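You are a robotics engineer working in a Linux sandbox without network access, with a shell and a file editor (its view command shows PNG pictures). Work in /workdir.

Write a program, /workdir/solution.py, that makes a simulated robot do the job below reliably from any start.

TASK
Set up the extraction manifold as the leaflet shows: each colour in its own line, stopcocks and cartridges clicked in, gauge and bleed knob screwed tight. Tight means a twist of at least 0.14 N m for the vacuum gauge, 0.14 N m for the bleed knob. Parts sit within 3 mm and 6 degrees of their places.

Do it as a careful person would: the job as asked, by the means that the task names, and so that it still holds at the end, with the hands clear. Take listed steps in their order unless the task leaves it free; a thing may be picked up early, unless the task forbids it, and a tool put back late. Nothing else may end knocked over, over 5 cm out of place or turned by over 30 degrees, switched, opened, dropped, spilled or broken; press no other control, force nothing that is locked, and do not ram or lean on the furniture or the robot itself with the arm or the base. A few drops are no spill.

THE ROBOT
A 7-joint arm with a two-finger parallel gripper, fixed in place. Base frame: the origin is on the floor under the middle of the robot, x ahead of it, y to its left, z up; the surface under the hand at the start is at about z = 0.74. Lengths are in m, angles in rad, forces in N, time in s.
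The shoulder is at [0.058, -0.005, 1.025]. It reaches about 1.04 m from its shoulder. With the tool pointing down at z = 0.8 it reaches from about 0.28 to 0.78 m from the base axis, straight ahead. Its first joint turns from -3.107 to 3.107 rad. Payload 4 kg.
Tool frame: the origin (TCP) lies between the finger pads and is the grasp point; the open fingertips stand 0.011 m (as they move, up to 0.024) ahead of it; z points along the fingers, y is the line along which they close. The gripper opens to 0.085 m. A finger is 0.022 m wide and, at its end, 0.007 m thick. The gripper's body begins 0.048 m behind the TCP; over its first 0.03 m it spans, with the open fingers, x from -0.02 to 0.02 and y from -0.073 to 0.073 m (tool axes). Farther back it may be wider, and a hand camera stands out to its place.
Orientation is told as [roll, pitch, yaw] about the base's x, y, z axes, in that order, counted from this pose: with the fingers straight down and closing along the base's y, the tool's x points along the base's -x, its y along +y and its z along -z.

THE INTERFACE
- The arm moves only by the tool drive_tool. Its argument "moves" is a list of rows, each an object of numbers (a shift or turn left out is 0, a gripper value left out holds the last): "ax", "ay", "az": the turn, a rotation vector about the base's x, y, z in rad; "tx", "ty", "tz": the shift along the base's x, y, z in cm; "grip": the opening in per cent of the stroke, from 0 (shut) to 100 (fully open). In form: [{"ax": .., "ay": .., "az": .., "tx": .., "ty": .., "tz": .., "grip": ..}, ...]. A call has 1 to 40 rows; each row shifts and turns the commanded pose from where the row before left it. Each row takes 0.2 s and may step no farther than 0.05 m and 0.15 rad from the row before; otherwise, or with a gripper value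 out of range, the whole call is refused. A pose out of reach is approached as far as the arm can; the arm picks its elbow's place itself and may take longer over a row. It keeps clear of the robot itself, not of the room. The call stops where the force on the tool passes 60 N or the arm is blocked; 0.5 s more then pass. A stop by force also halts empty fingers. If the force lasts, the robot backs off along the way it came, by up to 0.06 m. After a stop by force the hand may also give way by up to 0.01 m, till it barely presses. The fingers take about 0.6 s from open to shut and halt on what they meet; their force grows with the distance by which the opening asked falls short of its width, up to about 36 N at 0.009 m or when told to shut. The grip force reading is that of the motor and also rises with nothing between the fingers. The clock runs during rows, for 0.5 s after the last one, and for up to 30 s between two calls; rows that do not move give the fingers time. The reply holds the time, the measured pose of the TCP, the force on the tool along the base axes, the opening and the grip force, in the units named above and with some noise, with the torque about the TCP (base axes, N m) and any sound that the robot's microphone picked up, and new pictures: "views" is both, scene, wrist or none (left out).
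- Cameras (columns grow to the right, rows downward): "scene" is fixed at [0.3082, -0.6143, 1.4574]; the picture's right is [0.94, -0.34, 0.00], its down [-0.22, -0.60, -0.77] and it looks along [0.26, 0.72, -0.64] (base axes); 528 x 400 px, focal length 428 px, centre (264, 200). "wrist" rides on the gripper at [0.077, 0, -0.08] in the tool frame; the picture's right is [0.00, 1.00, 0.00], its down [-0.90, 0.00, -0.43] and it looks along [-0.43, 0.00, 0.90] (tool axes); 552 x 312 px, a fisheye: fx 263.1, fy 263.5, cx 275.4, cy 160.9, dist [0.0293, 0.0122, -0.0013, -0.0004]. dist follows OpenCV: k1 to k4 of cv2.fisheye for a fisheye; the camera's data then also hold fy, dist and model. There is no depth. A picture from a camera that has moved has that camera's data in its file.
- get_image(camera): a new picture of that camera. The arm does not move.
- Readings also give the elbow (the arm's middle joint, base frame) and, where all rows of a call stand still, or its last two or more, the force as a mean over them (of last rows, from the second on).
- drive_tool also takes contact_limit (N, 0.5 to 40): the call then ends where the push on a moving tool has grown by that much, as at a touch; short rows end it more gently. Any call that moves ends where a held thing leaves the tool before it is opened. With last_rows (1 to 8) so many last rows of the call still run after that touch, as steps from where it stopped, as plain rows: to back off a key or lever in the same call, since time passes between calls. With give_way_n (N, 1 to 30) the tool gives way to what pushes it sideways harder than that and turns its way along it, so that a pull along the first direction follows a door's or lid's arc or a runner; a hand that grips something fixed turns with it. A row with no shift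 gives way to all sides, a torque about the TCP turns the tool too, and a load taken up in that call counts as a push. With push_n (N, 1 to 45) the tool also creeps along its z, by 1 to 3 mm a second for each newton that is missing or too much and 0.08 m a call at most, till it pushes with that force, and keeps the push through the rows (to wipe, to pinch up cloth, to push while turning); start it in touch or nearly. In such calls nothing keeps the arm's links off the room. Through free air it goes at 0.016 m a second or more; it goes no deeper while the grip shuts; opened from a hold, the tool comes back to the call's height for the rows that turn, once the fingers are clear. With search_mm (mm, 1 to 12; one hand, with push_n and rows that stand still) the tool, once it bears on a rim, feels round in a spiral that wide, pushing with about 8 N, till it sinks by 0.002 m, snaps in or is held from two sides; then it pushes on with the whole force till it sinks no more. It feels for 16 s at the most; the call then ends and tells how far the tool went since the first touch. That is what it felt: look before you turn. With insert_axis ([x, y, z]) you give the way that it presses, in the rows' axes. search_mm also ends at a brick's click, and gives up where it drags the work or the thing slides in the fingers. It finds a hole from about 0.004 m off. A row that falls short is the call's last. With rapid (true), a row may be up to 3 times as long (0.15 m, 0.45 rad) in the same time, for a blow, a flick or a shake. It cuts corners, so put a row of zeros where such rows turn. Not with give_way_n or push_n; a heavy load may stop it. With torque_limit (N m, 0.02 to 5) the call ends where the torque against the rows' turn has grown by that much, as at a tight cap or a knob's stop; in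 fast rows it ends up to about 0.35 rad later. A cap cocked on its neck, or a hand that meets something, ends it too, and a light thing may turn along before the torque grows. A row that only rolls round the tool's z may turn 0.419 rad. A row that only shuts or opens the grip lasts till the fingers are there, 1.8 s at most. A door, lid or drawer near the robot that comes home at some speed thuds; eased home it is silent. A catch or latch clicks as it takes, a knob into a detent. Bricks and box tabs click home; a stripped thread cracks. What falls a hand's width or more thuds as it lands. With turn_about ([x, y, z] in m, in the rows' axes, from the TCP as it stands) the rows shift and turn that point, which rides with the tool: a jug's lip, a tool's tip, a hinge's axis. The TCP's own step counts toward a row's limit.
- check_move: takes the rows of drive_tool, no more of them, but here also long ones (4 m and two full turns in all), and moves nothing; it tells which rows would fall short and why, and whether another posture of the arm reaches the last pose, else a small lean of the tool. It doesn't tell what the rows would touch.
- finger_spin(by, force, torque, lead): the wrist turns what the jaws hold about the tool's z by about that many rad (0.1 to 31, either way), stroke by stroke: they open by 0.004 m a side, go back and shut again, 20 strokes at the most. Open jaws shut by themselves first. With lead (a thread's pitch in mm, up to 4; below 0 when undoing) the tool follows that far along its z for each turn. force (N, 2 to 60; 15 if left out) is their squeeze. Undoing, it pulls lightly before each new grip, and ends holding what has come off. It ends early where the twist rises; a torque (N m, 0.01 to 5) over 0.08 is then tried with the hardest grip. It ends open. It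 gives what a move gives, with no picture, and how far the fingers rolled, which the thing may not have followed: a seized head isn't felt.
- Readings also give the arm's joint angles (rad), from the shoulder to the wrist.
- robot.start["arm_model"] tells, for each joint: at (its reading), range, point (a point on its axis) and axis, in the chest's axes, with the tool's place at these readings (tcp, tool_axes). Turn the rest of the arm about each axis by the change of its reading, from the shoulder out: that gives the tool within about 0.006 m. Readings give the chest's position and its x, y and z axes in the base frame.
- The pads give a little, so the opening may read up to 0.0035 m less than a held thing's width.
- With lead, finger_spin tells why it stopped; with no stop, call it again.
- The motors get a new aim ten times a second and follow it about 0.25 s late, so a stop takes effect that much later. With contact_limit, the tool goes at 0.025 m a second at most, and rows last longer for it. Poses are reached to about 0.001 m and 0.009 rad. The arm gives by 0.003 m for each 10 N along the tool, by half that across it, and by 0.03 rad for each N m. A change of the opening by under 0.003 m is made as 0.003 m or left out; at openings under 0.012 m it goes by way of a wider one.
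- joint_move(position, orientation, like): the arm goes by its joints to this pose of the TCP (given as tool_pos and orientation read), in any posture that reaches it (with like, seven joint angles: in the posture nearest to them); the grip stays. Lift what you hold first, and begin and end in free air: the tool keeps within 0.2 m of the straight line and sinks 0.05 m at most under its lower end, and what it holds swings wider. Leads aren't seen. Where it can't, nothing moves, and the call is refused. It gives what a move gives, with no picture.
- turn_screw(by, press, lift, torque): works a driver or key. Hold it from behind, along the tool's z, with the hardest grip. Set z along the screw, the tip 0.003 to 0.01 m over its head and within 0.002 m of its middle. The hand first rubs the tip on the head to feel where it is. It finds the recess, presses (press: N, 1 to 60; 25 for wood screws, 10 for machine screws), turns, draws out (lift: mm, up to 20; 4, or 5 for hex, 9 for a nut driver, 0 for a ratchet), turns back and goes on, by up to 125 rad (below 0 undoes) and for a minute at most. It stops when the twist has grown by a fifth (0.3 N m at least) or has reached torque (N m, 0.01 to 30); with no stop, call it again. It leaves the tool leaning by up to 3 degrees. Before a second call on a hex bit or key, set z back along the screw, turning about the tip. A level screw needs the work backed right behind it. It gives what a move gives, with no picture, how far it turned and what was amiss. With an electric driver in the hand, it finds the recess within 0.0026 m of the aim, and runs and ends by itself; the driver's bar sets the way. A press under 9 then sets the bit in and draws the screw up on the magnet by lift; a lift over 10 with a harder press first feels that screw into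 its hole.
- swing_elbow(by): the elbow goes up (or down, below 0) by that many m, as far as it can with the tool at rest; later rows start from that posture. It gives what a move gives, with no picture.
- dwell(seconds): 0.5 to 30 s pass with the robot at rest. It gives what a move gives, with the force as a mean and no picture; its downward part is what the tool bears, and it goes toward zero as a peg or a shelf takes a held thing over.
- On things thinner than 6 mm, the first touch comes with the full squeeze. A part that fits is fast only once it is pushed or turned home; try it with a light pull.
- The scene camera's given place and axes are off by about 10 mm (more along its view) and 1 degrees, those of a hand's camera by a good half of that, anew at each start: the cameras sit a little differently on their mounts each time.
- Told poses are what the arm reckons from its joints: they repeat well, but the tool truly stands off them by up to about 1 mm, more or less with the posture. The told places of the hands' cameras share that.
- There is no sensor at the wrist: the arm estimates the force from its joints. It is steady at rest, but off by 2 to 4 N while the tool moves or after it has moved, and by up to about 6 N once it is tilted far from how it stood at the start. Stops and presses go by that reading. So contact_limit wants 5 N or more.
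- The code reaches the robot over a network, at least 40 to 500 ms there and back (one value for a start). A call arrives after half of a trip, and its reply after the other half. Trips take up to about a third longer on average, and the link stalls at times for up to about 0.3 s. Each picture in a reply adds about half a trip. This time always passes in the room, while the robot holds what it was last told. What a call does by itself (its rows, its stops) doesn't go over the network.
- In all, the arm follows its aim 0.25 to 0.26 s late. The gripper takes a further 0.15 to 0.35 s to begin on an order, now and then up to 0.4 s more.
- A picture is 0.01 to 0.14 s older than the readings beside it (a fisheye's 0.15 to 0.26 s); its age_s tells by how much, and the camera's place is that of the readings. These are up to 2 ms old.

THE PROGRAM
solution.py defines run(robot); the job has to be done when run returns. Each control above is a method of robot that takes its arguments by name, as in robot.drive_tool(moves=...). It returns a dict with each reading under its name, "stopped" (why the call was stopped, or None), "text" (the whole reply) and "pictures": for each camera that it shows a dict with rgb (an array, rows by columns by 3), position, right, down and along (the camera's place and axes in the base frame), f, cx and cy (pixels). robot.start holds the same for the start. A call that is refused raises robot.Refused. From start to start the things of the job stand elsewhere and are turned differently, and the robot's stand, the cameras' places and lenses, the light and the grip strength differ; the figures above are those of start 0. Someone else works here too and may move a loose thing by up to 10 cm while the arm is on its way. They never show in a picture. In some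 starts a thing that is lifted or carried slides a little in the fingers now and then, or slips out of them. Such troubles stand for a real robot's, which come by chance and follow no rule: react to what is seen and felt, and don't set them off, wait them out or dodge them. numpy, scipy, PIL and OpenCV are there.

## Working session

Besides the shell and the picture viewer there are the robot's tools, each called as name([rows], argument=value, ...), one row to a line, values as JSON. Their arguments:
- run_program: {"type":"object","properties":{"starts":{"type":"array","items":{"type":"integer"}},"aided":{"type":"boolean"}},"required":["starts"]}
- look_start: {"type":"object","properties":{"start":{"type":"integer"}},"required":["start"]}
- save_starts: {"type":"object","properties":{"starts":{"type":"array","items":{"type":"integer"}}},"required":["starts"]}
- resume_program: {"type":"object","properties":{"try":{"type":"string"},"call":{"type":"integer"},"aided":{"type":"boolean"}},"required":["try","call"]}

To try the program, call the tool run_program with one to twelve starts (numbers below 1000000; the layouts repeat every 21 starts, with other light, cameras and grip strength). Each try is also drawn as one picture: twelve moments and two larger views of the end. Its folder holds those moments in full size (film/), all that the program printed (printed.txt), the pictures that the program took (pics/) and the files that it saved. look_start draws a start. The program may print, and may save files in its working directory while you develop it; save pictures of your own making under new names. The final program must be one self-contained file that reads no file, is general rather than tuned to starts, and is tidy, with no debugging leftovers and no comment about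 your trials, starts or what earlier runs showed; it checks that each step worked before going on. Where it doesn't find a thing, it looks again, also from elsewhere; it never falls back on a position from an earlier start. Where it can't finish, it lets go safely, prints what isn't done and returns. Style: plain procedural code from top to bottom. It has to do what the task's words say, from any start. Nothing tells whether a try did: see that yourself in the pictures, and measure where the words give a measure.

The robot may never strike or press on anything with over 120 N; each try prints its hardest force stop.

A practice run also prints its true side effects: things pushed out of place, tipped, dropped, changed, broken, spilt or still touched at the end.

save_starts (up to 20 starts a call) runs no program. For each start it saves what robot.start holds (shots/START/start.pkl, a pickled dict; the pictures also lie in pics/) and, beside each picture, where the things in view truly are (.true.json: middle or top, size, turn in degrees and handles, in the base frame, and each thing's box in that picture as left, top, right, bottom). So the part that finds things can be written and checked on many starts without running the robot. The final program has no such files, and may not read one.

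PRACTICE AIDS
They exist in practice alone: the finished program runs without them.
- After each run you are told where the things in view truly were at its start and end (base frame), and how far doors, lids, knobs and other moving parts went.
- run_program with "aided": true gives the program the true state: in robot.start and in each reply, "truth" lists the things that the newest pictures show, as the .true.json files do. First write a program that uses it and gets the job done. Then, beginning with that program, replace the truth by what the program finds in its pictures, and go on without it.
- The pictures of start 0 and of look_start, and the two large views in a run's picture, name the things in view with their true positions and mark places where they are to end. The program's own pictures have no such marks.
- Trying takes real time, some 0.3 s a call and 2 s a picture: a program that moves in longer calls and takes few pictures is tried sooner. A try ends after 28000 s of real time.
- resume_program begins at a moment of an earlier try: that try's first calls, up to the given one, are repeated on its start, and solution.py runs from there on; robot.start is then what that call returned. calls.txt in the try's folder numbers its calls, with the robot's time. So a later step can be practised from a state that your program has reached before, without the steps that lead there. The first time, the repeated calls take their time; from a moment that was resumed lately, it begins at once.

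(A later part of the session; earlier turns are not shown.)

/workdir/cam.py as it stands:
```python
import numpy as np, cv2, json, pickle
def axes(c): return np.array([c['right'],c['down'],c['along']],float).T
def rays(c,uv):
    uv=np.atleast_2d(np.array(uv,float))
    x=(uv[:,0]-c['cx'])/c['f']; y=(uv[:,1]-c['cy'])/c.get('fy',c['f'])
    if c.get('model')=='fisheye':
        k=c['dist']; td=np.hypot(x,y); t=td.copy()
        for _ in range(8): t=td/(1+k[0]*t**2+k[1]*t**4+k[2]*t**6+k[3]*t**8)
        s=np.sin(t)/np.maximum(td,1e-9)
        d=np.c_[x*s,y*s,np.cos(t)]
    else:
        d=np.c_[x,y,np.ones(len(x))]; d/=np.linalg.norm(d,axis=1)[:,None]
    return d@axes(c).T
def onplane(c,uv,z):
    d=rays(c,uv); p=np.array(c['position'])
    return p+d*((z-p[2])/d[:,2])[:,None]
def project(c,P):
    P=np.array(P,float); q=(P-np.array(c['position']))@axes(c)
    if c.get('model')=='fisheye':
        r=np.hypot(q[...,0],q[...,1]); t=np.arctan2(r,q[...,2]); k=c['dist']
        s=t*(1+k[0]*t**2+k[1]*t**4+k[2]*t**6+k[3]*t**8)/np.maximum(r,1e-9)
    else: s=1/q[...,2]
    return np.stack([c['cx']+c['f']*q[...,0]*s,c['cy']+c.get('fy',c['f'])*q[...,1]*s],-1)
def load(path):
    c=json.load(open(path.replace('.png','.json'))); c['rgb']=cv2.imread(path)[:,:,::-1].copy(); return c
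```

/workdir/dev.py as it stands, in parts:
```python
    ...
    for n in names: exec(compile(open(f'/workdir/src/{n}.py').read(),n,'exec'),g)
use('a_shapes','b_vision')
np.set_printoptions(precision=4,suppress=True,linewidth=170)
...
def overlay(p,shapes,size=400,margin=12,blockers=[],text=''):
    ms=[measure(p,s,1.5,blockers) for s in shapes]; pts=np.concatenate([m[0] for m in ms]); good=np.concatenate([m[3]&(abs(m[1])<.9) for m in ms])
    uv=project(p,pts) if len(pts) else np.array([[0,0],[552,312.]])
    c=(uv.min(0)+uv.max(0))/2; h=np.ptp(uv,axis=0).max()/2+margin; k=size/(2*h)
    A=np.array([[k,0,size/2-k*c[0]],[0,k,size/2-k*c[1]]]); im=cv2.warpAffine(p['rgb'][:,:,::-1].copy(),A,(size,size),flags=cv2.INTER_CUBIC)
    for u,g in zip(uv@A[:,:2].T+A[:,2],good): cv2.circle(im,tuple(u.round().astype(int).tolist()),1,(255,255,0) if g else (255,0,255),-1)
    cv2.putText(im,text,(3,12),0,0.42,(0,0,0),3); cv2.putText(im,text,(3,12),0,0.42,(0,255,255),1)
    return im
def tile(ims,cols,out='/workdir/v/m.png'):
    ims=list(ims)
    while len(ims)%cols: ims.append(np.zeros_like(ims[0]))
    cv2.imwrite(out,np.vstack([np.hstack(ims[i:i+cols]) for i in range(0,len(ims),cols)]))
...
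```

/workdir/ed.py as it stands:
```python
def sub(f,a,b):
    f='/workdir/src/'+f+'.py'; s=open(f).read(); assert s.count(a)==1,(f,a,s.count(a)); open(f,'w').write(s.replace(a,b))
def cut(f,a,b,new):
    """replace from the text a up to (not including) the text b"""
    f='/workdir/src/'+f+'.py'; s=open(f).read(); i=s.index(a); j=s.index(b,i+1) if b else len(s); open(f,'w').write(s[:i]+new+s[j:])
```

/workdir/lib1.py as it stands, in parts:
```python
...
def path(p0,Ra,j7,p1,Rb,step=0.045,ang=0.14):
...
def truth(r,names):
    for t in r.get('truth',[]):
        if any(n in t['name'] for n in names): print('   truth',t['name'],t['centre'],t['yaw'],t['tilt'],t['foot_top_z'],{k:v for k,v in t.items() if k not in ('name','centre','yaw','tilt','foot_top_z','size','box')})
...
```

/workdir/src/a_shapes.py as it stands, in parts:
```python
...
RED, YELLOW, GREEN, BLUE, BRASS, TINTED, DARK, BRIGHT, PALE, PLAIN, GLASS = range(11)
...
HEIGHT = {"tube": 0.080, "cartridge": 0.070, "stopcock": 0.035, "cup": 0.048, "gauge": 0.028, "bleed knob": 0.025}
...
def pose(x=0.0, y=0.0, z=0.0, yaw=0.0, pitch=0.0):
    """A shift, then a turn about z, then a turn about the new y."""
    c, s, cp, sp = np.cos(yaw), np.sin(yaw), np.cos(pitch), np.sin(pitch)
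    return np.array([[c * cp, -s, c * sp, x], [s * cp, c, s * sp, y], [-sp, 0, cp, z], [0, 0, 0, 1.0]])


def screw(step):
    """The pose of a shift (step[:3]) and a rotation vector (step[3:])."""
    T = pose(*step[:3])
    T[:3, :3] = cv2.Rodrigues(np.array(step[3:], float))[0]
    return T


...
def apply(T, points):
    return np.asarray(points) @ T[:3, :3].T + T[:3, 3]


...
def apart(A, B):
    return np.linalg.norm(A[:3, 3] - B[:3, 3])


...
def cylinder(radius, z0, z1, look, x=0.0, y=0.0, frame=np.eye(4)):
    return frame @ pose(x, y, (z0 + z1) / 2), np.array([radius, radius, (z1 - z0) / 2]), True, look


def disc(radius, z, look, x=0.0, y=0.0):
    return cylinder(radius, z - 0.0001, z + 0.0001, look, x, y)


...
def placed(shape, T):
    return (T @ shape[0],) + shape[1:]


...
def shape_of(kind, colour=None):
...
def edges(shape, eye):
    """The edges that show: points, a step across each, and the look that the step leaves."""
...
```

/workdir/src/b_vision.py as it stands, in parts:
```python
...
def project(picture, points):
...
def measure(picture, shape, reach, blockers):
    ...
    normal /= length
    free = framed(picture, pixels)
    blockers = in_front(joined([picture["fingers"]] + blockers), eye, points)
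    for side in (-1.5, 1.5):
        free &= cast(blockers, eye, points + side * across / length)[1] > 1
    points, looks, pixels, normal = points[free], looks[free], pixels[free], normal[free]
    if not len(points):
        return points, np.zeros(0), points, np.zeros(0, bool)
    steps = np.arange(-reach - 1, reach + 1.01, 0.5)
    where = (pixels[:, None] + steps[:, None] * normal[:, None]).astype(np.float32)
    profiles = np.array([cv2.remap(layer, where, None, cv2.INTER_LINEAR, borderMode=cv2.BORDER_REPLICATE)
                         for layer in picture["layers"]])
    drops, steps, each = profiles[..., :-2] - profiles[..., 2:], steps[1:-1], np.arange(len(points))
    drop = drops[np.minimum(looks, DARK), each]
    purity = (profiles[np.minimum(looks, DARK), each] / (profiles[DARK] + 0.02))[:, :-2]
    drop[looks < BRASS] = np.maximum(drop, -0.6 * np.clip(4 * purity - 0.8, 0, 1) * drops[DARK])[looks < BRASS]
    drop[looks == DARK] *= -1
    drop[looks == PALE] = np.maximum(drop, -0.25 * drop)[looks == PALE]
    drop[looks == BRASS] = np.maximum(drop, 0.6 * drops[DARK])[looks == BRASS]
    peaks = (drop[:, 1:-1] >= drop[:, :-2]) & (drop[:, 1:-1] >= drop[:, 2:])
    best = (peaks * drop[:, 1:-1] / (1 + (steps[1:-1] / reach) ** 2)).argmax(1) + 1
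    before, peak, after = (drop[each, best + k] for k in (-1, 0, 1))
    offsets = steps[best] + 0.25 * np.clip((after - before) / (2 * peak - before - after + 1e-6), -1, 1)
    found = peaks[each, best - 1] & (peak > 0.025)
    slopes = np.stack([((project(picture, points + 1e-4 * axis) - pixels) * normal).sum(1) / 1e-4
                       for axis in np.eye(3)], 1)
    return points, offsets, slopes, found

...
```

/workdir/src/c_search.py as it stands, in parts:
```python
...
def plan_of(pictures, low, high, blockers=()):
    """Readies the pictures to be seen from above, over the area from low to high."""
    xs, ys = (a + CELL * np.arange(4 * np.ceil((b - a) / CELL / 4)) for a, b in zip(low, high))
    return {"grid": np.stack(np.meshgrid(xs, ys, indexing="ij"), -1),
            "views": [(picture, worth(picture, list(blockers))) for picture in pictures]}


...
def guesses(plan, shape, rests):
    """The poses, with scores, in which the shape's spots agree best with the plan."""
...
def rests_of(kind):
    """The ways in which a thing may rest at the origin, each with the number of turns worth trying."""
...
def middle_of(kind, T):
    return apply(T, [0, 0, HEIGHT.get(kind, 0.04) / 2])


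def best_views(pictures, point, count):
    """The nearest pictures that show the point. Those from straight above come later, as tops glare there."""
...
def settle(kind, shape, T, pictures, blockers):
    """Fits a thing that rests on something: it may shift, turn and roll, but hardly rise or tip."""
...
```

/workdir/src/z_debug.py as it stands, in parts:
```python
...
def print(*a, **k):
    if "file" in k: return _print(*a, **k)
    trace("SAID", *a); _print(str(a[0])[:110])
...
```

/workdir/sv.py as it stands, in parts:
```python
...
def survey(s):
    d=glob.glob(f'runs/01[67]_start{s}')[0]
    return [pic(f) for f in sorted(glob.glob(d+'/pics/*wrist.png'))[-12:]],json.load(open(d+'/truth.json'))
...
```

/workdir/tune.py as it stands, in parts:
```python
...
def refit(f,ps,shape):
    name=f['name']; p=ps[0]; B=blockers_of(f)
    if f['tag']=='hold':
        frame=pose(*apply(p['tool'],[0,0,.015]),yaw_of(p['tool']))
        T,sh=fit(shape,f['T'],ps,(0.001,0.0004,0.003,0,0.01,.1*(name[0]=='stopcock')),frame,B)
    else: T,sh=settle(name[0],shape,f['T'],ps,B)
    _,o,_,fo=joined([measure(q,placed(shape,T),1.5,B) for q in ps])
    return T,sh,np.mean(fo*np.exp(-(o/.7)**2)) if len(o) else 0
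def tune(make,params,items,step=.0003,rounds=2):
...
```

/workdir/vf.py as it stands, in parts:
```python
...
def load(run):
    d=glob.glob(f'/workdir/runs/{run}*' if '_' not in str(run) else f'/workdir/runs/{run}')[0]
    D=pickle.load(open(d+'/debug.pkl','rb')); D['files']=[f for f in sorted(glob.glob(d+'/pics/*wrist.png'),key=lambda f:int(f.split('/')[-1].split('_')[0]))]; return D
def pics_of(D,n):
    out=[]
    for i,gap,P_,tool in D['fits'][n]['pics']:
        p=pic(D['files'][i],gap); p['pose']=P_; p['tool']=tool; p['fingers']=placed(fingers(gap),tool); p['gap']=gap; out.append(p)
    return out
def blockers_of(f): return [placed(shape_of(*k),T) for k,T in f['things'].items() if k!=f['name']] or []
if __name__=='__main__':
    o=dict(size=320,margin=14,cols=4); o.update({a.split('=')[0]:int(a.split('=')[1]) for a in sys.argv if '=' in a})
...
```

View /workdir/v/m.png

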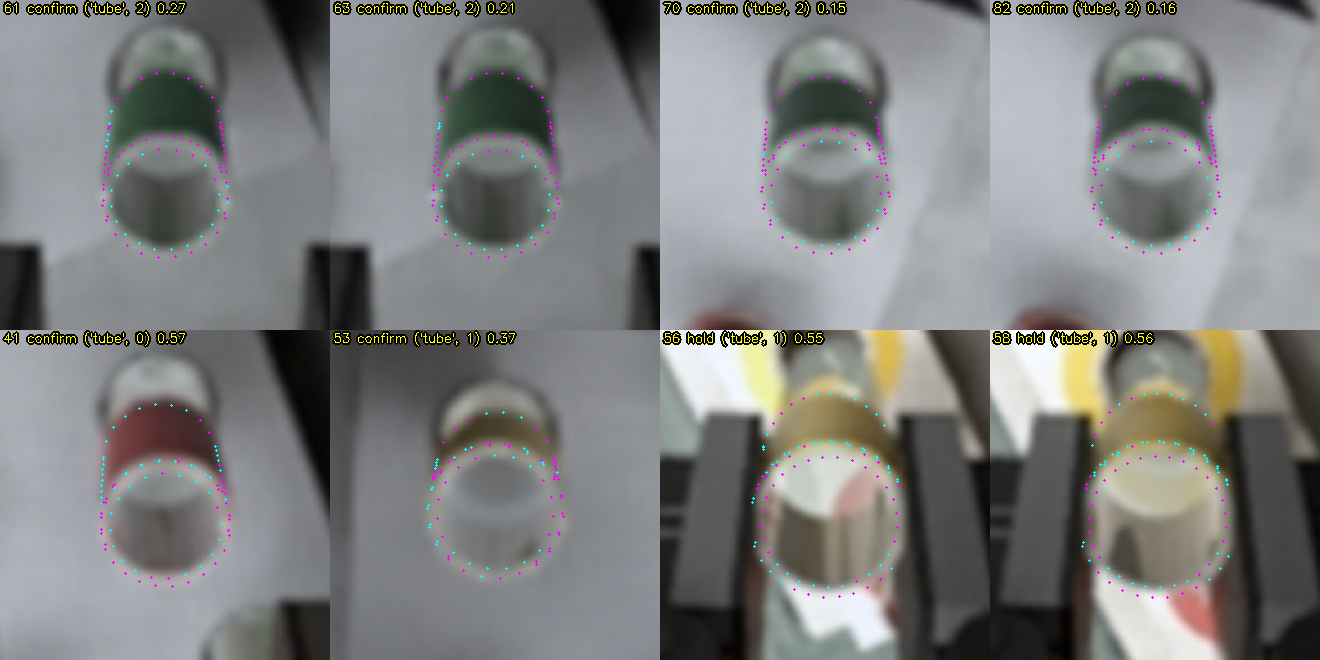

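```bash
cd /workdir && cat > t15.py <<'E'
from vf import *
D=load('023_start1'); f=D['fits'][70]; p=pics_of(D,70)[0]
sh=placed(shape_of(*f['name']),f['T']); eye=p['pose'][:3,3]
pts,across,looks=edges(sh,eye); px=project(p,pts); n=project(p,pts+across)-px; n/=np.linalg.norm(n,axis=1)[:,None]
steps=np.arange(-4,4.1,1); np.set_printoptions(precision=2,linewidth=220)
z=apply(inverse(f['T']),pts)[:,2]
for i in np.flatnonzero(looks==GREEN)[::6]:
    w=(px[i]+steps[:,None]*n[i]).astype(np.float32)[None]
    print('z%.3f'%z[i],'G',cv2.remap(p['layers'][GREEN],w,None,1)[0],'L',cv2.remap(p['layers'][DARK],w,None,1)[0])
u,v=px.mean(0).astype(int); print(p['rgb'][v-22:v-8:2,u])
E
python3 t15.py
```

```text
z0.079 G [0.   0.   0.02 0.03 0.03 0.03 0.02 0.01 0.01] L [0.73 0.7  0.63 0.6  0.63 0.67 0.67 0.63 0.6 ]
z0.079 G [0.   0.02 0.04 0.05 0.05 0.04 0.02 0.01 0.01] L [0.68 0.59 0.48 0.47 0.56 0.66 0.68 0.64 0.59]
z0.052 G [0.05 0.05 0.05 0.04 0.03 0.02 0.01 0.01 0.  ] L [0.19 0.19 0.2  0.23 0.33 0.49 0.62 0.68 0.67]
z0.052 G [0.04 0.04 0.03 0.02 0.   0.   0.   0.   0.  ] L [0.29 0.31 0.38 0.51 0.65 0.74 0.76 0.76 0.76]
z0.063 G [0.02 0.03 0.04 0.04 0.03 0.02 0.   0.   0.  ] L [0.68 0.67 0.59 0.5  0.5  0.59 0.69 0.73 0.74]
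z0.056 G [0.04 0.04 0.04 0.03 0.01 0.   0.   0.   0.  ] L [0.42 0.38 0.4  0.51 0.65 0.74 0.77 0.77 0.77]
z0.070 G [0.01 0.02 0.03 0.03 0.03 0.01 0.   0.   0.  ] L [0.6  0.62 0.62 0.63 0.68 0.74 0.76 0.77 0.76]
z0.078 G [0.   0.   0.02 0.03 0.03 0.02 0.01 0.01 0.01] L [0.73 0.7  0.65 0.62 0.64 0.66 0.64 0.61 0.58]
z0.078 G [0.02 0.03 0.04 0.04 0.04 0.03 0.02 0.01 0.01] L [0.5  0.41 0.36 0.42 0.54 0.64 0.65 0.62 0.59]
[[144 147 147]
 [159 167 165]
 [143 154 149]
 [106 117 111]
 [ 47  59  52]
 [ 43  56  48]
 [ 45  56  49]]
```

```bash
cd /workdir && cat > bench.py <<'E'
# bench.py RUNS... : shares of recorded fits with the current code, and of the same fits moved away / in a wrong colour
from tune import *
import collections
def gather(runs,kinds,most=12):
    items=collections.defaultdict(list)
    for r in runs:
        D=load(r); by=collections.defaultdict(list)
        for n,f in enumerate(D['fits']):
            if f['tag'] in('confirm','hold','sits','recheck') and f['name'][0] in kinds and f['pics']: by[f['name'],f['tag']].append(n)
        for k,ns in by.items():
            for n in ns[::max(1,len(ns)//most)][:most]: items[k[0]].append((r,n,D['fits'][n],pics_of(D,n)[:1]))
    return items
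def report(items):
    for name,its in sorted(items.items(),key=str):
        good,null,wrong,mv=[],[],[],[]
        for r,n,f,ps in its:
            T,sh,_=refit(f,ps,shape_of(*name)); good.append((sh,r[-7:],n)); mv.append(apart(T,f['T'])*1000)
            if f['tag']!='hold':
                g=dict(f,T=pose(.018,.018)@f['T']); null.append(refit(g,ps,shape_of(*name))[1])
                if len(name)>1 and name[0]!='cup': wrong.append(refit(f,ps,shape_of(name[0],(name[1]+1)%4))[1])
        good.sort(); s=[g[0] for g in good]
        print(name,len(s),'share min %.2f q25 %.2f med %.2f'%(s[0],np.quantile(s,.25),np.median(s)),good[0][1:],'| null med %.2f max %.2f'%(np.median(null),max(null)) if null else '','| wrong med %.2f max %.2f'%(np.median(wrong),max(wrong)) if wrong else '','| moved %.1f'%np.median(mv))
if __name__=='__main__':
    kinds=sys.argv[1].split(','); report(gather(sys.argv[2:],kinds))
E
time python3 bench.py tube,stopcock,carrier 021 023_start1 023_start2 023_start4
```

```text
('carrier',) 57 share min 0.62 q25 0.86 med 0.92 ('_start2', 49) | null med 0.10 max 0.15  | moved 0.1
('stopcock', 0) 8 share min 0.46 q25 0.56 med 0.73 ('021', 112) | null med 0.06 max 0.06 | wrong med 0.25 max 0.26 | moved 0.3
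('stopcock', 1) 9 share min 0.43 q25 0.68 med 0.86 ('021', 126) | null med 0.10 max 0.17 | wrong med 0.27 max 0.29 | moved 0.2
('stopcock', 2) 9 share min 0.48 q25 0.65 med 0.74 ('021', 138) | null med 0.08 max 0.15 | wrong med 0.28 max 0.31 | moved 0.4
('stopcock', 3) 10 share min 0.55 q25 0.68 med 0.69 ('021', 148) | null med 0.05 max 0.10 | wrong med 0.26 max 0.31 | moved 0.2
('tube', 0) 26 share min 0.48 q25 0.56 med 0.64 ('_start1', 43) | null med 0.07 max 0.14 | wrong med 0.23 max 0.34 | moved 0.7
('tube', 1) 26 share min 0.33 q25 0.55 med 0.64 ('_start2', 51) | null med 0.05 max 0.13 | wrong med 0.30 max 0.54 | moved 0.7
('tube', 2) 41 share min 0.13 q25 0.24 med 0.27 ('_start1', 119) | null med 0.06 max 0.13 | wrong med 0.22 max 0.32 | moved 0.7
('tube', 3) 5 share min 0.39 q25 0.42 med 0.69 ('021', 68) | null med 0.08 max 0.13 | wrong med 0.27 max 0.32 | moved 0.7
real	0m14.485s
user	0m13.740s
sys	0m0.902s
```

```bash
cd /workdir && cat > e1.py <<'E'
from ed import *
cut('b_vision','    steps = np.arange(-reach - 1, reach + 1.01, 0.5)','    peaks = (drop','''    steps, each = np.arange(-reach - 2.5, reach + 2.51, 0.5), np.arange(len(points))
    where = (pixels[:, None] + steps[:, None] * normal[:, None]).astype(np.float32)
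    profiles = np.array([cv2.remap(layer, where, None, cv2.INTER_LINEAR, borderMode=cv2.BORDER_REPLICATE)
                         for layer in picture["layers"]])
    own, light, steps = profiles[np.minimum(looks, DARK), each], profiles[DARK], steps[4:-4]
    drop, darkening = own[:, 3:-5] - own[:, 5:-3], light[:, 3:-5] - light[:, 5:-3]
    purity = np.maximum(own - 0.01, 0) / (light + 0.1)
    shaded = -0.6 * darkening * np.clip((purity[:, :-8] - purity[:, 8:]) / 0.06, 0, 1)
    drop[looks < BRASS] = np.maximum(drop, shaded)[looks < BRASS]
    drop[looks == DARK] *= -1
    drop[looks == PALE] = np.maximum(drop, -0.25 * drop)[looks == PALE]
    drop[looks == BRASS] = np.maximum(drop, 0.6 * darkening)[looks == BRASS]
''')
E
python3 e1.py; time python3 bench.py tube,stopcock,carrier,lid,chamber 021 023_start1 023_start2 023_start4;  python3 vf.py 023_start1 61 63 70 82 41 53 56 58 size=250 cols=4
```

```text
('carrier',) 57 share min 0.61 q25 0.86 med 0.93 ('_start2', 49) | null med 0.10 max 0.14  | moved 0.1
('chamber',) 30 share min 0.52 q25 0.63 med 0.69 ('_start1', 30) | null med 0.14 max 0.23  | moved 0.2
('lid',) 26 share min 0.19 q25 0.72 med 0.76 ('_start4', 9) | null med 0.06 max 0.13  | moved 0.0
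('stopcock', 0) 8 share min 0.47 q25 0.56 med 0.69 ('021', 112) | null med 0.05 max 0.06 | wrong med 0.25 max 0.26 | moved 0.3
('stopcock', 1) 9 share min 0.43 q25 0.65 med 0.82 ('021', 126) | null med 0.09 max 0.17 | wrong med 0.27 max 0.29 | moved 0.2
('stopcock', 2) 9 share min 0.45 q25 0.68 med 0.72 ('021', 138) | null med 0.07 max 0.15 | wrong med 0.28 max 0.31 | moved 0.4
('stopcock', 3) 10 share min 0.64 q25 0.68 med 0.73 ('021', 148) | null med 0.04 max 0.11 | wrong med 0.26 max 0.31 | moved 0.3
('tube', 0) 26 share min 0.56 q25 0.62 med 0.71 ('_start1', 42) | null med 0.07 max 0.15 | wrong med 0.23 max 0.34 | moved 1.0
('tube', 1) 26 share min 0.43 q25 0.60 med 0.68 ('_start2', 51) | null med 0.05 max 0.18 | wrong med 0.30 max 0.54 | moved 0.6
('tube', 2) 41 share min 0.52 q25 0.60 med 0.63 ('_start1', 119) | null med 0.06 max 0.15 | wrong med 0.22 max 0.32 | moved 0.9
('tube', 3) 5 share min 0.68 q25 0.75 med 0.75 ('021', 75) | null med 0.08 max 0.13 | wrong med 0.27 max 0.32 | moved 0.3
real	0m23.248s
user	0m22.538s
sys	0m0.955s
```

```bash
cd /workdir && cat > t14.py <<'E'
from bench import *
its=[(f,ps) for v in gather(['021','023_start1','023_start2','023_start4'],['tube'],3).values() for r,n,f,ps in v]; print(len(its))
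tune(lambda n,a,z0,r,z1,r2,r3:[cylinder(a,0,z0,PLAIN),cylinder(r,z0,z1,n[1]),cylinder(r2,z1,.080,BRIGHT),disc(r3,.080,PLAIN)],[.0075,.0525,.008,.0785,.0079,.0068],its,step=.0002,rounds=2)
E
time python3 t14.py; python3 lg.py 023_start1 0 46 'seek'; python3 lg.py 023_start2 0 46 'seek';python3 lg.py 023_start4 0 60 'seek'
```

```text
65
start 0.527
0.576 [0.0075, 0.0525, 0.008, 0.0781, 0.0083, 0.0066]
0.578 [0.0075, 0.0525, 0.008, 0.0783, 0.0083, 0.0066]
28 seek #0 lid 0.31  at 0.422 0.140 0.740 16 T:7.6,-1.1,0.5 0.4deg
28 seek #1 lid 0.83 d 0.0,1.6,0.0 r 0.0,0.0,-0.3 at 0.422 0.141 0.740 16 T:7.6,0.4,0.5 0.2deg
28 seek #2 carrier 0.81  at 0.431 0.337 0.740 97 T:7.7,0.7,0.0 0.0deg
28 seek #3 chamber 0.71  at 0.643 0.103 0.740 93 T:5.6,-0.3,0.0 0.5deg
28 seek #4 leaflet 0.98  at 0.732 -0.104 0.740 -2
28 seek #5 apparatus 0.25  at 0.604 -0.431 0.740 0
28 seek #6 full rack 0.65  at 0.651 0.430 0.740 -78
28 seek #7 holder 1.00  at 0.597 -0.160 0.740 -90
42 seek #17 stopcock0 0.52  at 0.340 -0.310 0.747 -89 lying T:none
42 seek #18 stopcock1 0.70  at 0.524 -0.083 0.747 -64 lying T:0.5,-1.1,0.8 -0.0deg tilt90
42 seek #19 stopcock2 0.74  at 0.453 0.009 0.747 -148 lying T:0.4,-0.9,-0.2 0.3deg tilt90
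42 seek #20 stopcock3 0.64  at 0.540 0.015 0.747 178 lying T:none
42 seek #21 gauge 0.34  at 0.311 -0.012 0.740 0
42 seek #22 bleed knob 0.82  at 0.389 -0.183 0.740 0
42 seek #23 cup0 0.72  at 0.638 -0.277 0.740 0 T:0.1,-0.4,0.0
42 seek #24 cup1 0.75  at 0.598 -0.373 0.740 0 T:0.4,0.0,0.0
42 seek #25 cup2 0.70  at 0.516 -0.172 0.740 0 T:-0.2,0.0,0.0
42 seek #26 cup3 0.68  at 0.431 -0.087 0.740 0 T:0.9,-0.3,0.0
28 seek #0 lid 0.49  at 0.437 0.130 0.740 -176 T:-0.1,1.9,0.5 0.2deg
28 seek #1 lid 0.49 d -2.9,-2.5,0.0 r 0.0,0.0,-0.1 at 0.434 0.127 0.740 -176 T:-3.0,-0.6,0.5 0.1deg
28 seek #2 carrier 0.64  at 0.447 0.373 0.740 -165 T:-2.4,-0.7,0.0 -0.2deg
28 seek #3 chamber 0.64  at 0.626 0.138 0.740 -90 T:-1.4,-0.3,0.0 0.3deg
28 seek #4 leaflet 1.00  at 0.768 -0.164 0.740 0
28 seek #5 apparatus 0.33  at 0.647 -0.480 0.740 0
28 seek #6 full rack 0.56  at 0.656 0.387 0.740 -101
28 seek #7 holder 0.80  at 0.637 -0.210 0.740 -90
42 seek #17 stopcock0 0.76  at 0.603 -0.108 0.746 96 lying T:1.1,-0.6,2.7 2.2deg tilt90
42 seek #18 stopcock1 0.42  at 0.495 -0.232 0.746 60 lying T:0.7,-0.8,-0.2 1.4deg tilt90
42 seek #19 stopcock2 0.77  at 0.720 -0.227 0.746 -125 lying T:-3.7,1.9,4.2 -0.4deg tilt90
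42 seek #20 stopcock3 0.70  at 0.743 -0.224 0.747 136 lying T:none
42 seek #21 gauge 0.44  at 0.504 -0.126 0.740 0
42 seek #22 bleed knob 0.71  at 0.461 -0.352 0.740 0
42 seek #23 cup0 0.52  at 0.710 -0.341 0.740 0 T:-0.6,0.2,0.0
42 seek #24 cup1 0.51  at 0.432 -0.022 0.740 0 T:0.3,0.3,0.0
42 seek #25 cup2 0.38  at 0.484 -0.270 0.740 0 T:-0.6,-0.7,0.0
42 seek #26 cup3 0.37  at 0.541 -0.362 0.740 0 T:0.1,-0.3,0.0
28 seek #0 lid 0.58  at 0.438 0.112 0.740 156 T:0.6,-8.2,0.5 -0.2deg
28 seek #1 lid 0.84 d -1.2,3.1,0.0 r 0.0,0.0,0.2 at 0.436 0.115 0.740 156 T:-0.6,-5.0,0.5 -0.0deg
28 seek #2 carrier 0.81  at 0.422 0.269 0.740 -178 T:-0.2,-4.8,0.0 0.3deg
28 seek #3 chamber 0.69  at 0.642 0.171 0.740 -81 T:0.3,-4.6,0.0 0.6deg
28 seek #4 leaflet 1.00  at 0.772 -0.095 0.740 0
28 seek #5 apparatus 0.31  at 0.648 -0.430 0.740 0
28 seek #6 full rack 0.64  at 0.544 0.436 0.740 -87
28 seek #7 holder 0.99  at 0.640 -0.165 0.740 -89
42 seek #17 stopcock0 0.92  at 0.613 -0.266 0.747 -61 lying T:-0.4,1.1,0.1 -0.5deg tilt90
42 seek #18 stopcock1 0.55  at 0.490 -0.094 0.747 -64 lying T:-2.3,-0.4,4.6 -1.0deg tilt90
42 seek #19 stopcock2 0.69  at 0.574 -0.326 0.747 128 lying T:2.9,3.5,5.0 1.3deg tilt90
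42 seek #20 stopcock3 0.88  at 0.670 -0.257 0.748 -92 lying T:none
42 seek #21 gauge 0.61  at 0.475 -0.208 0.740 0
42 seek #22 bleed knob 0.86  at 0.725 -0.119 0.740 0
42 seek #23 cup0 0.85  at 0.731 -0.201 0.740 0 T:-0.1,0.8,0.0
42 seek #24 cup1 0.79  at 0.544 -0.165 0.740 0 T:-0.2,0.8,0.0
42 seek #25 cup2 0.75  at 0.544 -0.064 0.740 0 T:-0.3,0.9,0.0
42 seek #26 cup3 0.71  at 0.456 -0.039 0.740 0 T:-0.5,0.1,0.0
real	0m23.188s
user	0m23.194s
sys	0m0.216s
```

```bash
cd /workdir && python3 -c "
from ed import *
sub('a_shapes','cylinder(.008, .0525, .0785, colour), cylinder(.0079, .0785, .080, BRIGHT),\n                  disc(.0068, .080, PLAIN)]','cylinder(.008, .0525, .0783, colour), cylinder(.0082, .0783, .080, BRIGHT),\n                  disc(.0066, .080, PLAIN)]')
"; python3 - <<'E'
import sys; sys.path.insert(0,'/workdir')
from vf import *
ims=[]
for r,ns in (('023_start1',(21,17,22,23)),('023_start2',(21,18,25,26)),('023_start4',(21,18,19,22))):
    D=load(r)
    for n in ns:
        f=D['fits'][n]; p=pics_of(D,n)[0]
        ims.append(overlay(p,[placed(shape_of(*f['name']),f['T'])],240,14,blockers_of(f),'%s %s %s %.2f'%(r[-1],n,f['name'],f['share'])))
tile(ims,4)
E
```

```text
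(no output)
```

View /workdir/v/m.png

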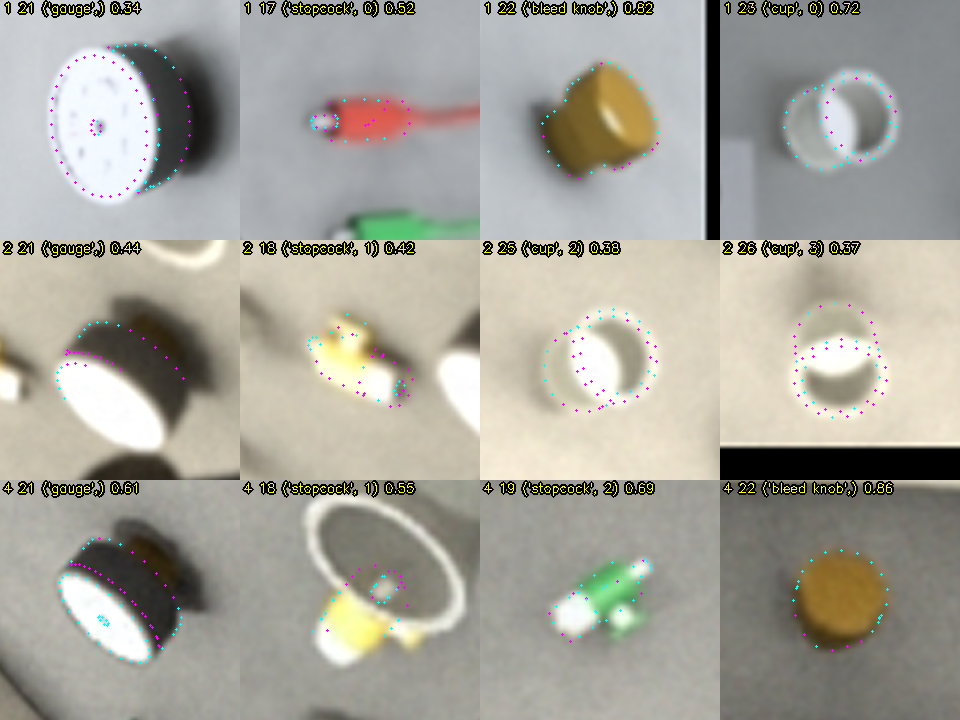

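```bash
cd /workdir && cat sv.py t8.py; python3 - <<'E'
import sys; sys.path.insert(0,'/workdir')
from vf import *
D=load('023_start1')
for t in json.load(open(glob.glob('/workdir/shots/1/*/*scene.true.json')[0] if glob.glob('/workdir/shots/1/*/*scene.true.json') else glob.glob('/workdir/shots/1/*scene*.true.json')[0])):
    print(t if isinstance(t,str) else (t['name'],t.get('centre'),t.get('yaw'),t.get('tilt')))
E
```

```text
from dev import *
use('c_search')
def survey(s):
    d=glob.glob(f'runs/01[67]_start{s}')[0]
    return [pic(f) for f in sorted(glob.glob(d+'/pics/*wrist.png'))[-12:]],json.load(open(d+'/truth.json'))
def tpose(t):
    T=pose(*t['centre'][:2],.74,np.radians(t['yaw']))
    return T@pose(-.0315,-.01) if 'vacuum chamber' in t['name'] else T
S=[s for s in range(20) if s not in(17,18)]
from sv import *
TN={'chamber':'vacuum chamber','carrier':'carrier','lid':'lid','tube':'collection','cartridge':'cartridge','stopcock':'stopcock','cup':'cup'}
def mid(n,T): return apply(T,[.0315,.01,0]) if n[0]=='chamber' else middle_of(n[0],T)
for s in map(int,sys.argv[1:]):
    ps,tr=survey(s); t0=time.time(); out=[]
    y0=table_edge(ps,(.38,-.2),(.7,.8),1,1); x0=table_edge(ps,(.1,-.3),(.5,.2),0,-1); low,high=(x0+.02,y0-1.1),(x0+.66,y0-.01)
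    things={}; T,sh=find(('lid',),ps,low,high,[])
    m,T,sh=calibrated(best_views(ps,T[:3,3],7),shape_of('lid'),T)
    for p in ps: p['pose']=p['told']@m
    for n in [('lid',),('carrier',),('chamber',),('leaflet',),('apparatus',),('full rack',),('holder',)]+[('stopcock',i) for i in range(4)]+[('gauge',),('bleed knob',)]+[('cup',i) for i in range(4)]:
        T,sh=find(n,ps,low,high,[placed(shape_of(*k),U) for k,U in things.items()]); things[n]=T
        e=[np.linalg.norm(mid(n,T)[:2]-t['centre'][:2]) for t in tr if TN.get(n[0],'?') in t['name']]
        f=''
        if n[0]=='stopcock' and e and min(e)<.02:
            t=[t for t in tr if 'stopcock' in t['name']][int(np.argmin(e))]; f='/%d'%np.degrees(wrap(np.arctan2(T[1,2],T[0,2])+np.pi/2-np.radians(t['yaw'])))
        out.append('%s %.2f'%(n[0][:3],sh)+(' %d'%(min(e)*1000) if e else '')+f+(' L' if n[0]=='cup' and not stands(T) else ''))
    print(s,'|'.join(out),'%.0fs'%(time.time()-t0),flush=True)
    pickle.dump((things,m,x0,y0),open(f'v/things{s}.pkl','wb'))
time_s
things
```

```bash
cd /workdir && python3 - <<'E'
import json,glob
tr=json.load(open(glob.glob('/workdir/runs/016_start1/truth.json')[0]))
for t in tr: print(t['name'],t['centre'],t['yaw'],t['tilt'])
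E
python3 mos.py 1
```

```text
glass vacuum chamber [0.625, 0.134, 0.794] 93.0 0
tube carrier [0.423, 0.336, 0.783] 97.0 0
chamber lid [0.414, 0.141, 0.76] 16.0 0
collection tube [0.671, 0.412, 0.784] -79.0 0
sample cup [0.43, -0.087, 0.764] 36.0 0
collection tube [0.653, 0.502, 0.784] -79.0 0
sample cup [0.516, -0.172, 0.764] 167.0 0
collection tube [0.68, 0.367, 0.784] -79.0 0
sample cup [0.638, -0.277, 0.764] -160.0 0
collection tube [0.662, 0.457, 0.784] -79.0 0
sample cup [0.598, -0.373, 0.764] 24.0 0
stopcock [0.659, -0.029, 0.746] 47.0 90
sorbent cartridge [0.633, 0.358, 0.779] -79.0 0
stopcock [0.534, -0.096, 0.746] 26.0 90
sorbent cartridge [0.624, 0.403, 0.779] -79.0 0
stopcock [0.439, -0.002, 0.746] -59.0 90
```

View /workdir/v/m.png

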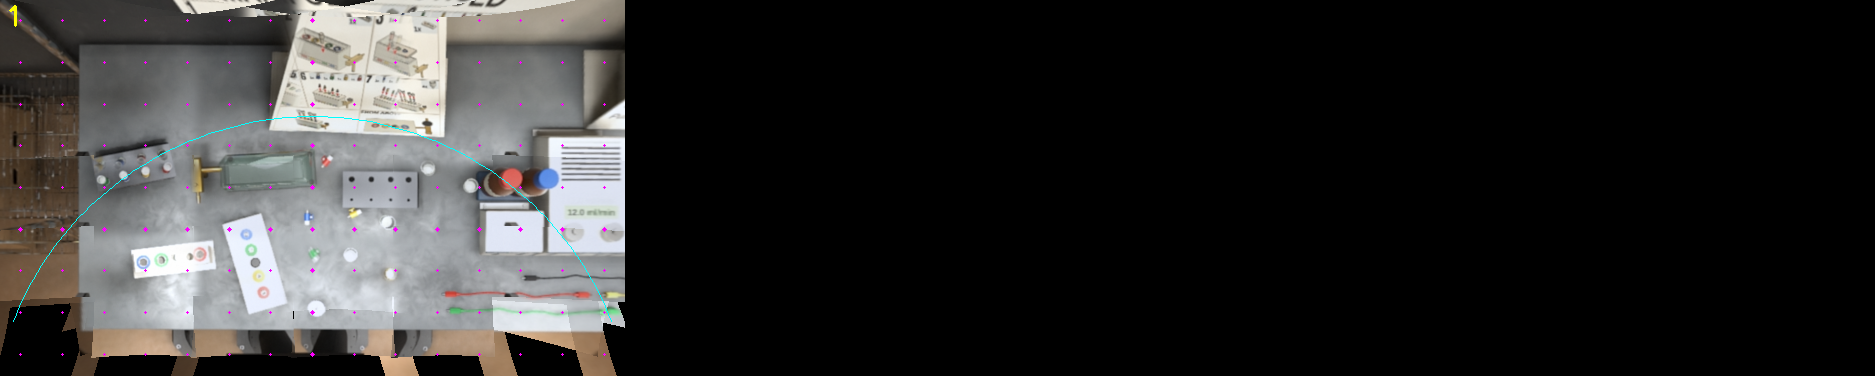

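```bash
cd /workdir && cat > t16.py <<'E'
# rivals of each small thing in the survey data sets
from sv import *
TN={'stopcock':'stopcock','cup':'cup'}
KINDS=sys.argv[1].split(',')
for s in (list(map(int,sys.argv[2:])) or S):
    ps,tr=survey(s); things,m,x0,y0=pickle.load(open(f'v/things{s}.pkl','rb')); low,high=(x0+.02,y0-1.1),(x0+.66,y0-.01)
    for p in ps: p['pose']=p['told']@(m if np.shape(m)==(4,4) else screw(m))
    known={k:T for k,T in things.items() if k[0] not in HEIGHT}; out=[]
    for n in [k for k in things if k[0] in HEIGHT]:
        if n[0] in KINDS:
            B=[placed(shape_of(*k),U) for k,U in known.items()]; sh=shape_of(*n); res=[]
            for score,T in guesses(plan_of(ps,low,high,B),sh,rests_of(n[0])):
                v=best_views(ps,middle_of(n[0],T),3)
                if v: T,share=settle(n[0],sh,T,v,B); res.append((score/2+share,score,share,np.linalg.norm(middle_of(n[0],T)-middle_of(n[0],things[n]))<.015))
            own=max([r for r in res if r[3]],default=(0,0,0)); 
            if n[0]=='cup': riv=(0,0,0)
            else: riv=max([r for r in res if not r[3]],default=(0,0,0))
            out.append('%s %.2f/%.2f'%(n[0][0],own[1],own[2])+(' riv %.2f/%.2f%s'%(riv[1],riv[2],'!'*(riv[0]>own[0]-.15)) if riv[0] else ''))
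        known[n]=things[n]
    print(s,' | '.join(out),flush=True)
E
(python3 t16.py stopcock,gauge 0 1 2 3 4 5 6 7 8 > v/a.txt & python3 t16.py stopcock,gauge 9 10 11 12 13 14 15 16 19 > v/b.txt; wait); cat v/a.txt v/b.txt
```

```text
Traceback (most recent call last):
  File "/workdir/t16.py", line 18, in <module>
    out.append('%s %.2f/%.2f'%(n[0][0],own[1],own[2])+(' riv %.2f/%.2f%s'%(riv[1],riv[2],'!'*(riv[0]>own[0]-.15)) if riv[0] else ''))
                                                                                         ~~~^^~~~~~~~~~~~~~~~~~~
TypeError: can't multiply sequence by non-int of type 'numpy.bool'
Traceback (most recent call last):
  File "/workdir/t16.py", line 18, in <module>
    out.append('%s %.2f/%.2f'%(n[0][0],own[1],own[2])+(' riv %.2f/%.2f%s'%(riv[1],riv[2],'!'*(riv[0]>own[0]-.15)) if riv[0] else ''))
                                                                                         ~~~^^~~~~~~~~~~~~~~~~~~
TypeError: can't multiply sequence by non-int of type 'numpy.bool'
```

```bash
cd /workdir && sed -i "s/'!'\*(riv\[0\]>own\[0\]-.15)/'!'*int(riv[0]>own[0]-.15)/" t16.py; cat > par.sh <<'E'
#!/bin/bash
# par.sh script args : runs the script on the survey data sets in two halves
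export OMP_NUM_THREADS=1 OPENBLAS_NUM_THREADS=1
(python3 "$@" 0 1 2 3 4 5 6 7 8 > v/a.txt 2>&1 & python3 "$@" 9 10 11 12 13 14 15 16 19 > v/b.txt 2>&1; wait); cat v/a.txt v/b.txt
E
chmod +x par.sh; time ./par.sh t16.py stopcock,gauge
```

```text
0 s 0.72/0.55 riv 0.58/0.43 | s 0.65/0.48 riv 0.64/0.17 | s 0.73/0.44 riv 0.67/0.24 | s 0.78/0.58 | g 0.47/0.37 riv 0.45/0.20
1 s 0.65/0.51 riv 0.64/0.41! | s 0.73/0.60 riv 0.53/0.23 | s 0.72/0.72 riv 0.62/0.20 | s 0.80/0.68 | g 0.64/0.50 riv 0.45/0.13
2 s 0.76/0.66 riv 0.61/0.31 | s 0.60/0.53 riv 0.57/0.15 | s 0.78/0.66 riv 0.64/0.24 | s 0.74/0.70 | g 0.00/0.00 riv 0.44/0.09!
3 g 0.72/0.58 | s 0.74/0.77 riv 0.62/0.31 | s 0.77/0.73 riv 0.73/0.34 | s 0.74/0.78 riv 0.65/0.48 | s 0.86/0.68
4 g 0.73/0.51 | s 0.78/0.71 riv 0.54/0.25 | s 0.74/0.64 riv 0.65/0.27 | s 0.72/0.70 riv 0.63/0.45 | s 0.87/0.80
5 s 0.68/0.68 riv 0.61/0.33 | s 0.64/0.70 riv 0.53/0.24 | s 0.75/0.81 riv 0.63/0.37 | s 0.80/0.72 | g 0.67/0.57 riv 0.44/0.13
6 s 0.69/0.60 riv 0.68/0.21 | s 0.66/0.62 riv 0.47/0.28 | s 0.65/0.45 riv 0.60/0.27 | s 0.71/0.60 | g 0.00/0.00 riv 0.50/0.11!
7 g 0.44/0.44 riv 0.44/0.12 | s 0.71/0.68 riv 0.62/0.41 | s 0.64/0.50 riv 0.67/0.32 | s 0.66/0.75 riv 0.53/0.32 | s 0.68/0.57 riv 0.45/0.22
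8 s 0.67/0.76 riv 0.60/0.37 | s 0.72/0.71 riv 0.49/0.22 | s 0.72/0.64 riv 0.63/0.29 | s 0.80/0.83 | g 0.70/0.54
9 g 0.76/0.54 | s 0.75/0.71 riv 0.54/0.35 | s 0.80/0.78 | s 0.77/0.79 riv 0.60/0.36 | s 0.85/0.71
10 g 0.76/0.55 | s 0.78/0.68 riv 0.59/0.41 | s 0.70/0.70 riv 0.54/0.19 | s 0.76/0.71 riv 0.65/0.22 | s 0.81/0.70
11 g 0.78/0.72 | s 0.80/0.72 riv 0.62/0.47 | s 0.74/0.67 riv 0.55/0.14 | s 0.78/0.71 riv 0.54/0.42 | s 0.80/0.81
12 g 0.69/0.61 riv 0.47/0.14 | s 0.76/0.62 riv 0.64/0.38 | s 0.63/0.71 riv 0.62/0.36 | s 0.80/0.72 riv 0.63/0.41 | s 0.80/0.80
13 g 0.65/0.52 riv 0.44/0.13 | s 0.77/0.73 riv 0.60/0.47 | s 0.76/0.68 riv 0.61/0.28 | s 0.72/0.62 riv 0.67/0.21 | s 0.78/0.82
14 g 0.68/0.57 riv 0.45/0.20 | s 0.67/0.66 riv 0.63/0.31 | s 0.69/0.81 riv 0.47/0.10 | s 0.72/0.71 riv 0.68/0.35 | s 0.84/0.61 riv 0.72/0.28
15 g 0.78/0.62 | s 0.79/0.67 riv 0.62/0.38 | s 0.78/0.72 | s 0.67/0.69 riv 0.68/0.58! | s 0.78/0.68
16 g 0.74/0.59 | s 0.75/0.68 riv 0.61/0.36 | s 0.80/0.75 riv 0.65/0.38 | s 0.84/0.73 riv 0.70/0.22 | s 0.81/0.74
19 g 0.60/0.50 riv 0.45/0.11 | s 0.70/0.65 riv 0.60/0.43 | s 0.68/0.65 riv 0.56/0.21 | s 0.74/0.70 riv 0.60/0.32 | s 0.81/0.71
real	0m49.487s
user	1m36.317s
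sys	0m0.736s
```

```bash
cd /workdir && cat > t17.py <<'E'
from sv import *
n=tuple(int(a) if a.isdigit() else a for a in sys.argv[1].split(',')); ims=[]
for s in map(int,sys.argv[2:]):
    ps,tr=survey(s); things,m,x0,y0=pickle.load(open(f'v/things{s}.pkl','rb'))
    for p in ps: p['pose']=p['told']@(m if np.shape(m)==(4,4) else screw(m))
    v=best_views(ps,middle_of(n[0],things[n]),3); T,sh=settle(n[0],shape_of(*n),things[n],v,[])
    ims+=[overlay(p,[placed(shape_of(*n),T)],200,14,[],'%d %.2f'%(s,sh)) for p in v]
tile(ims,6)
E
python3 t17.py gauge 0 2 6 7 1 19
```

```text
(no output)
```

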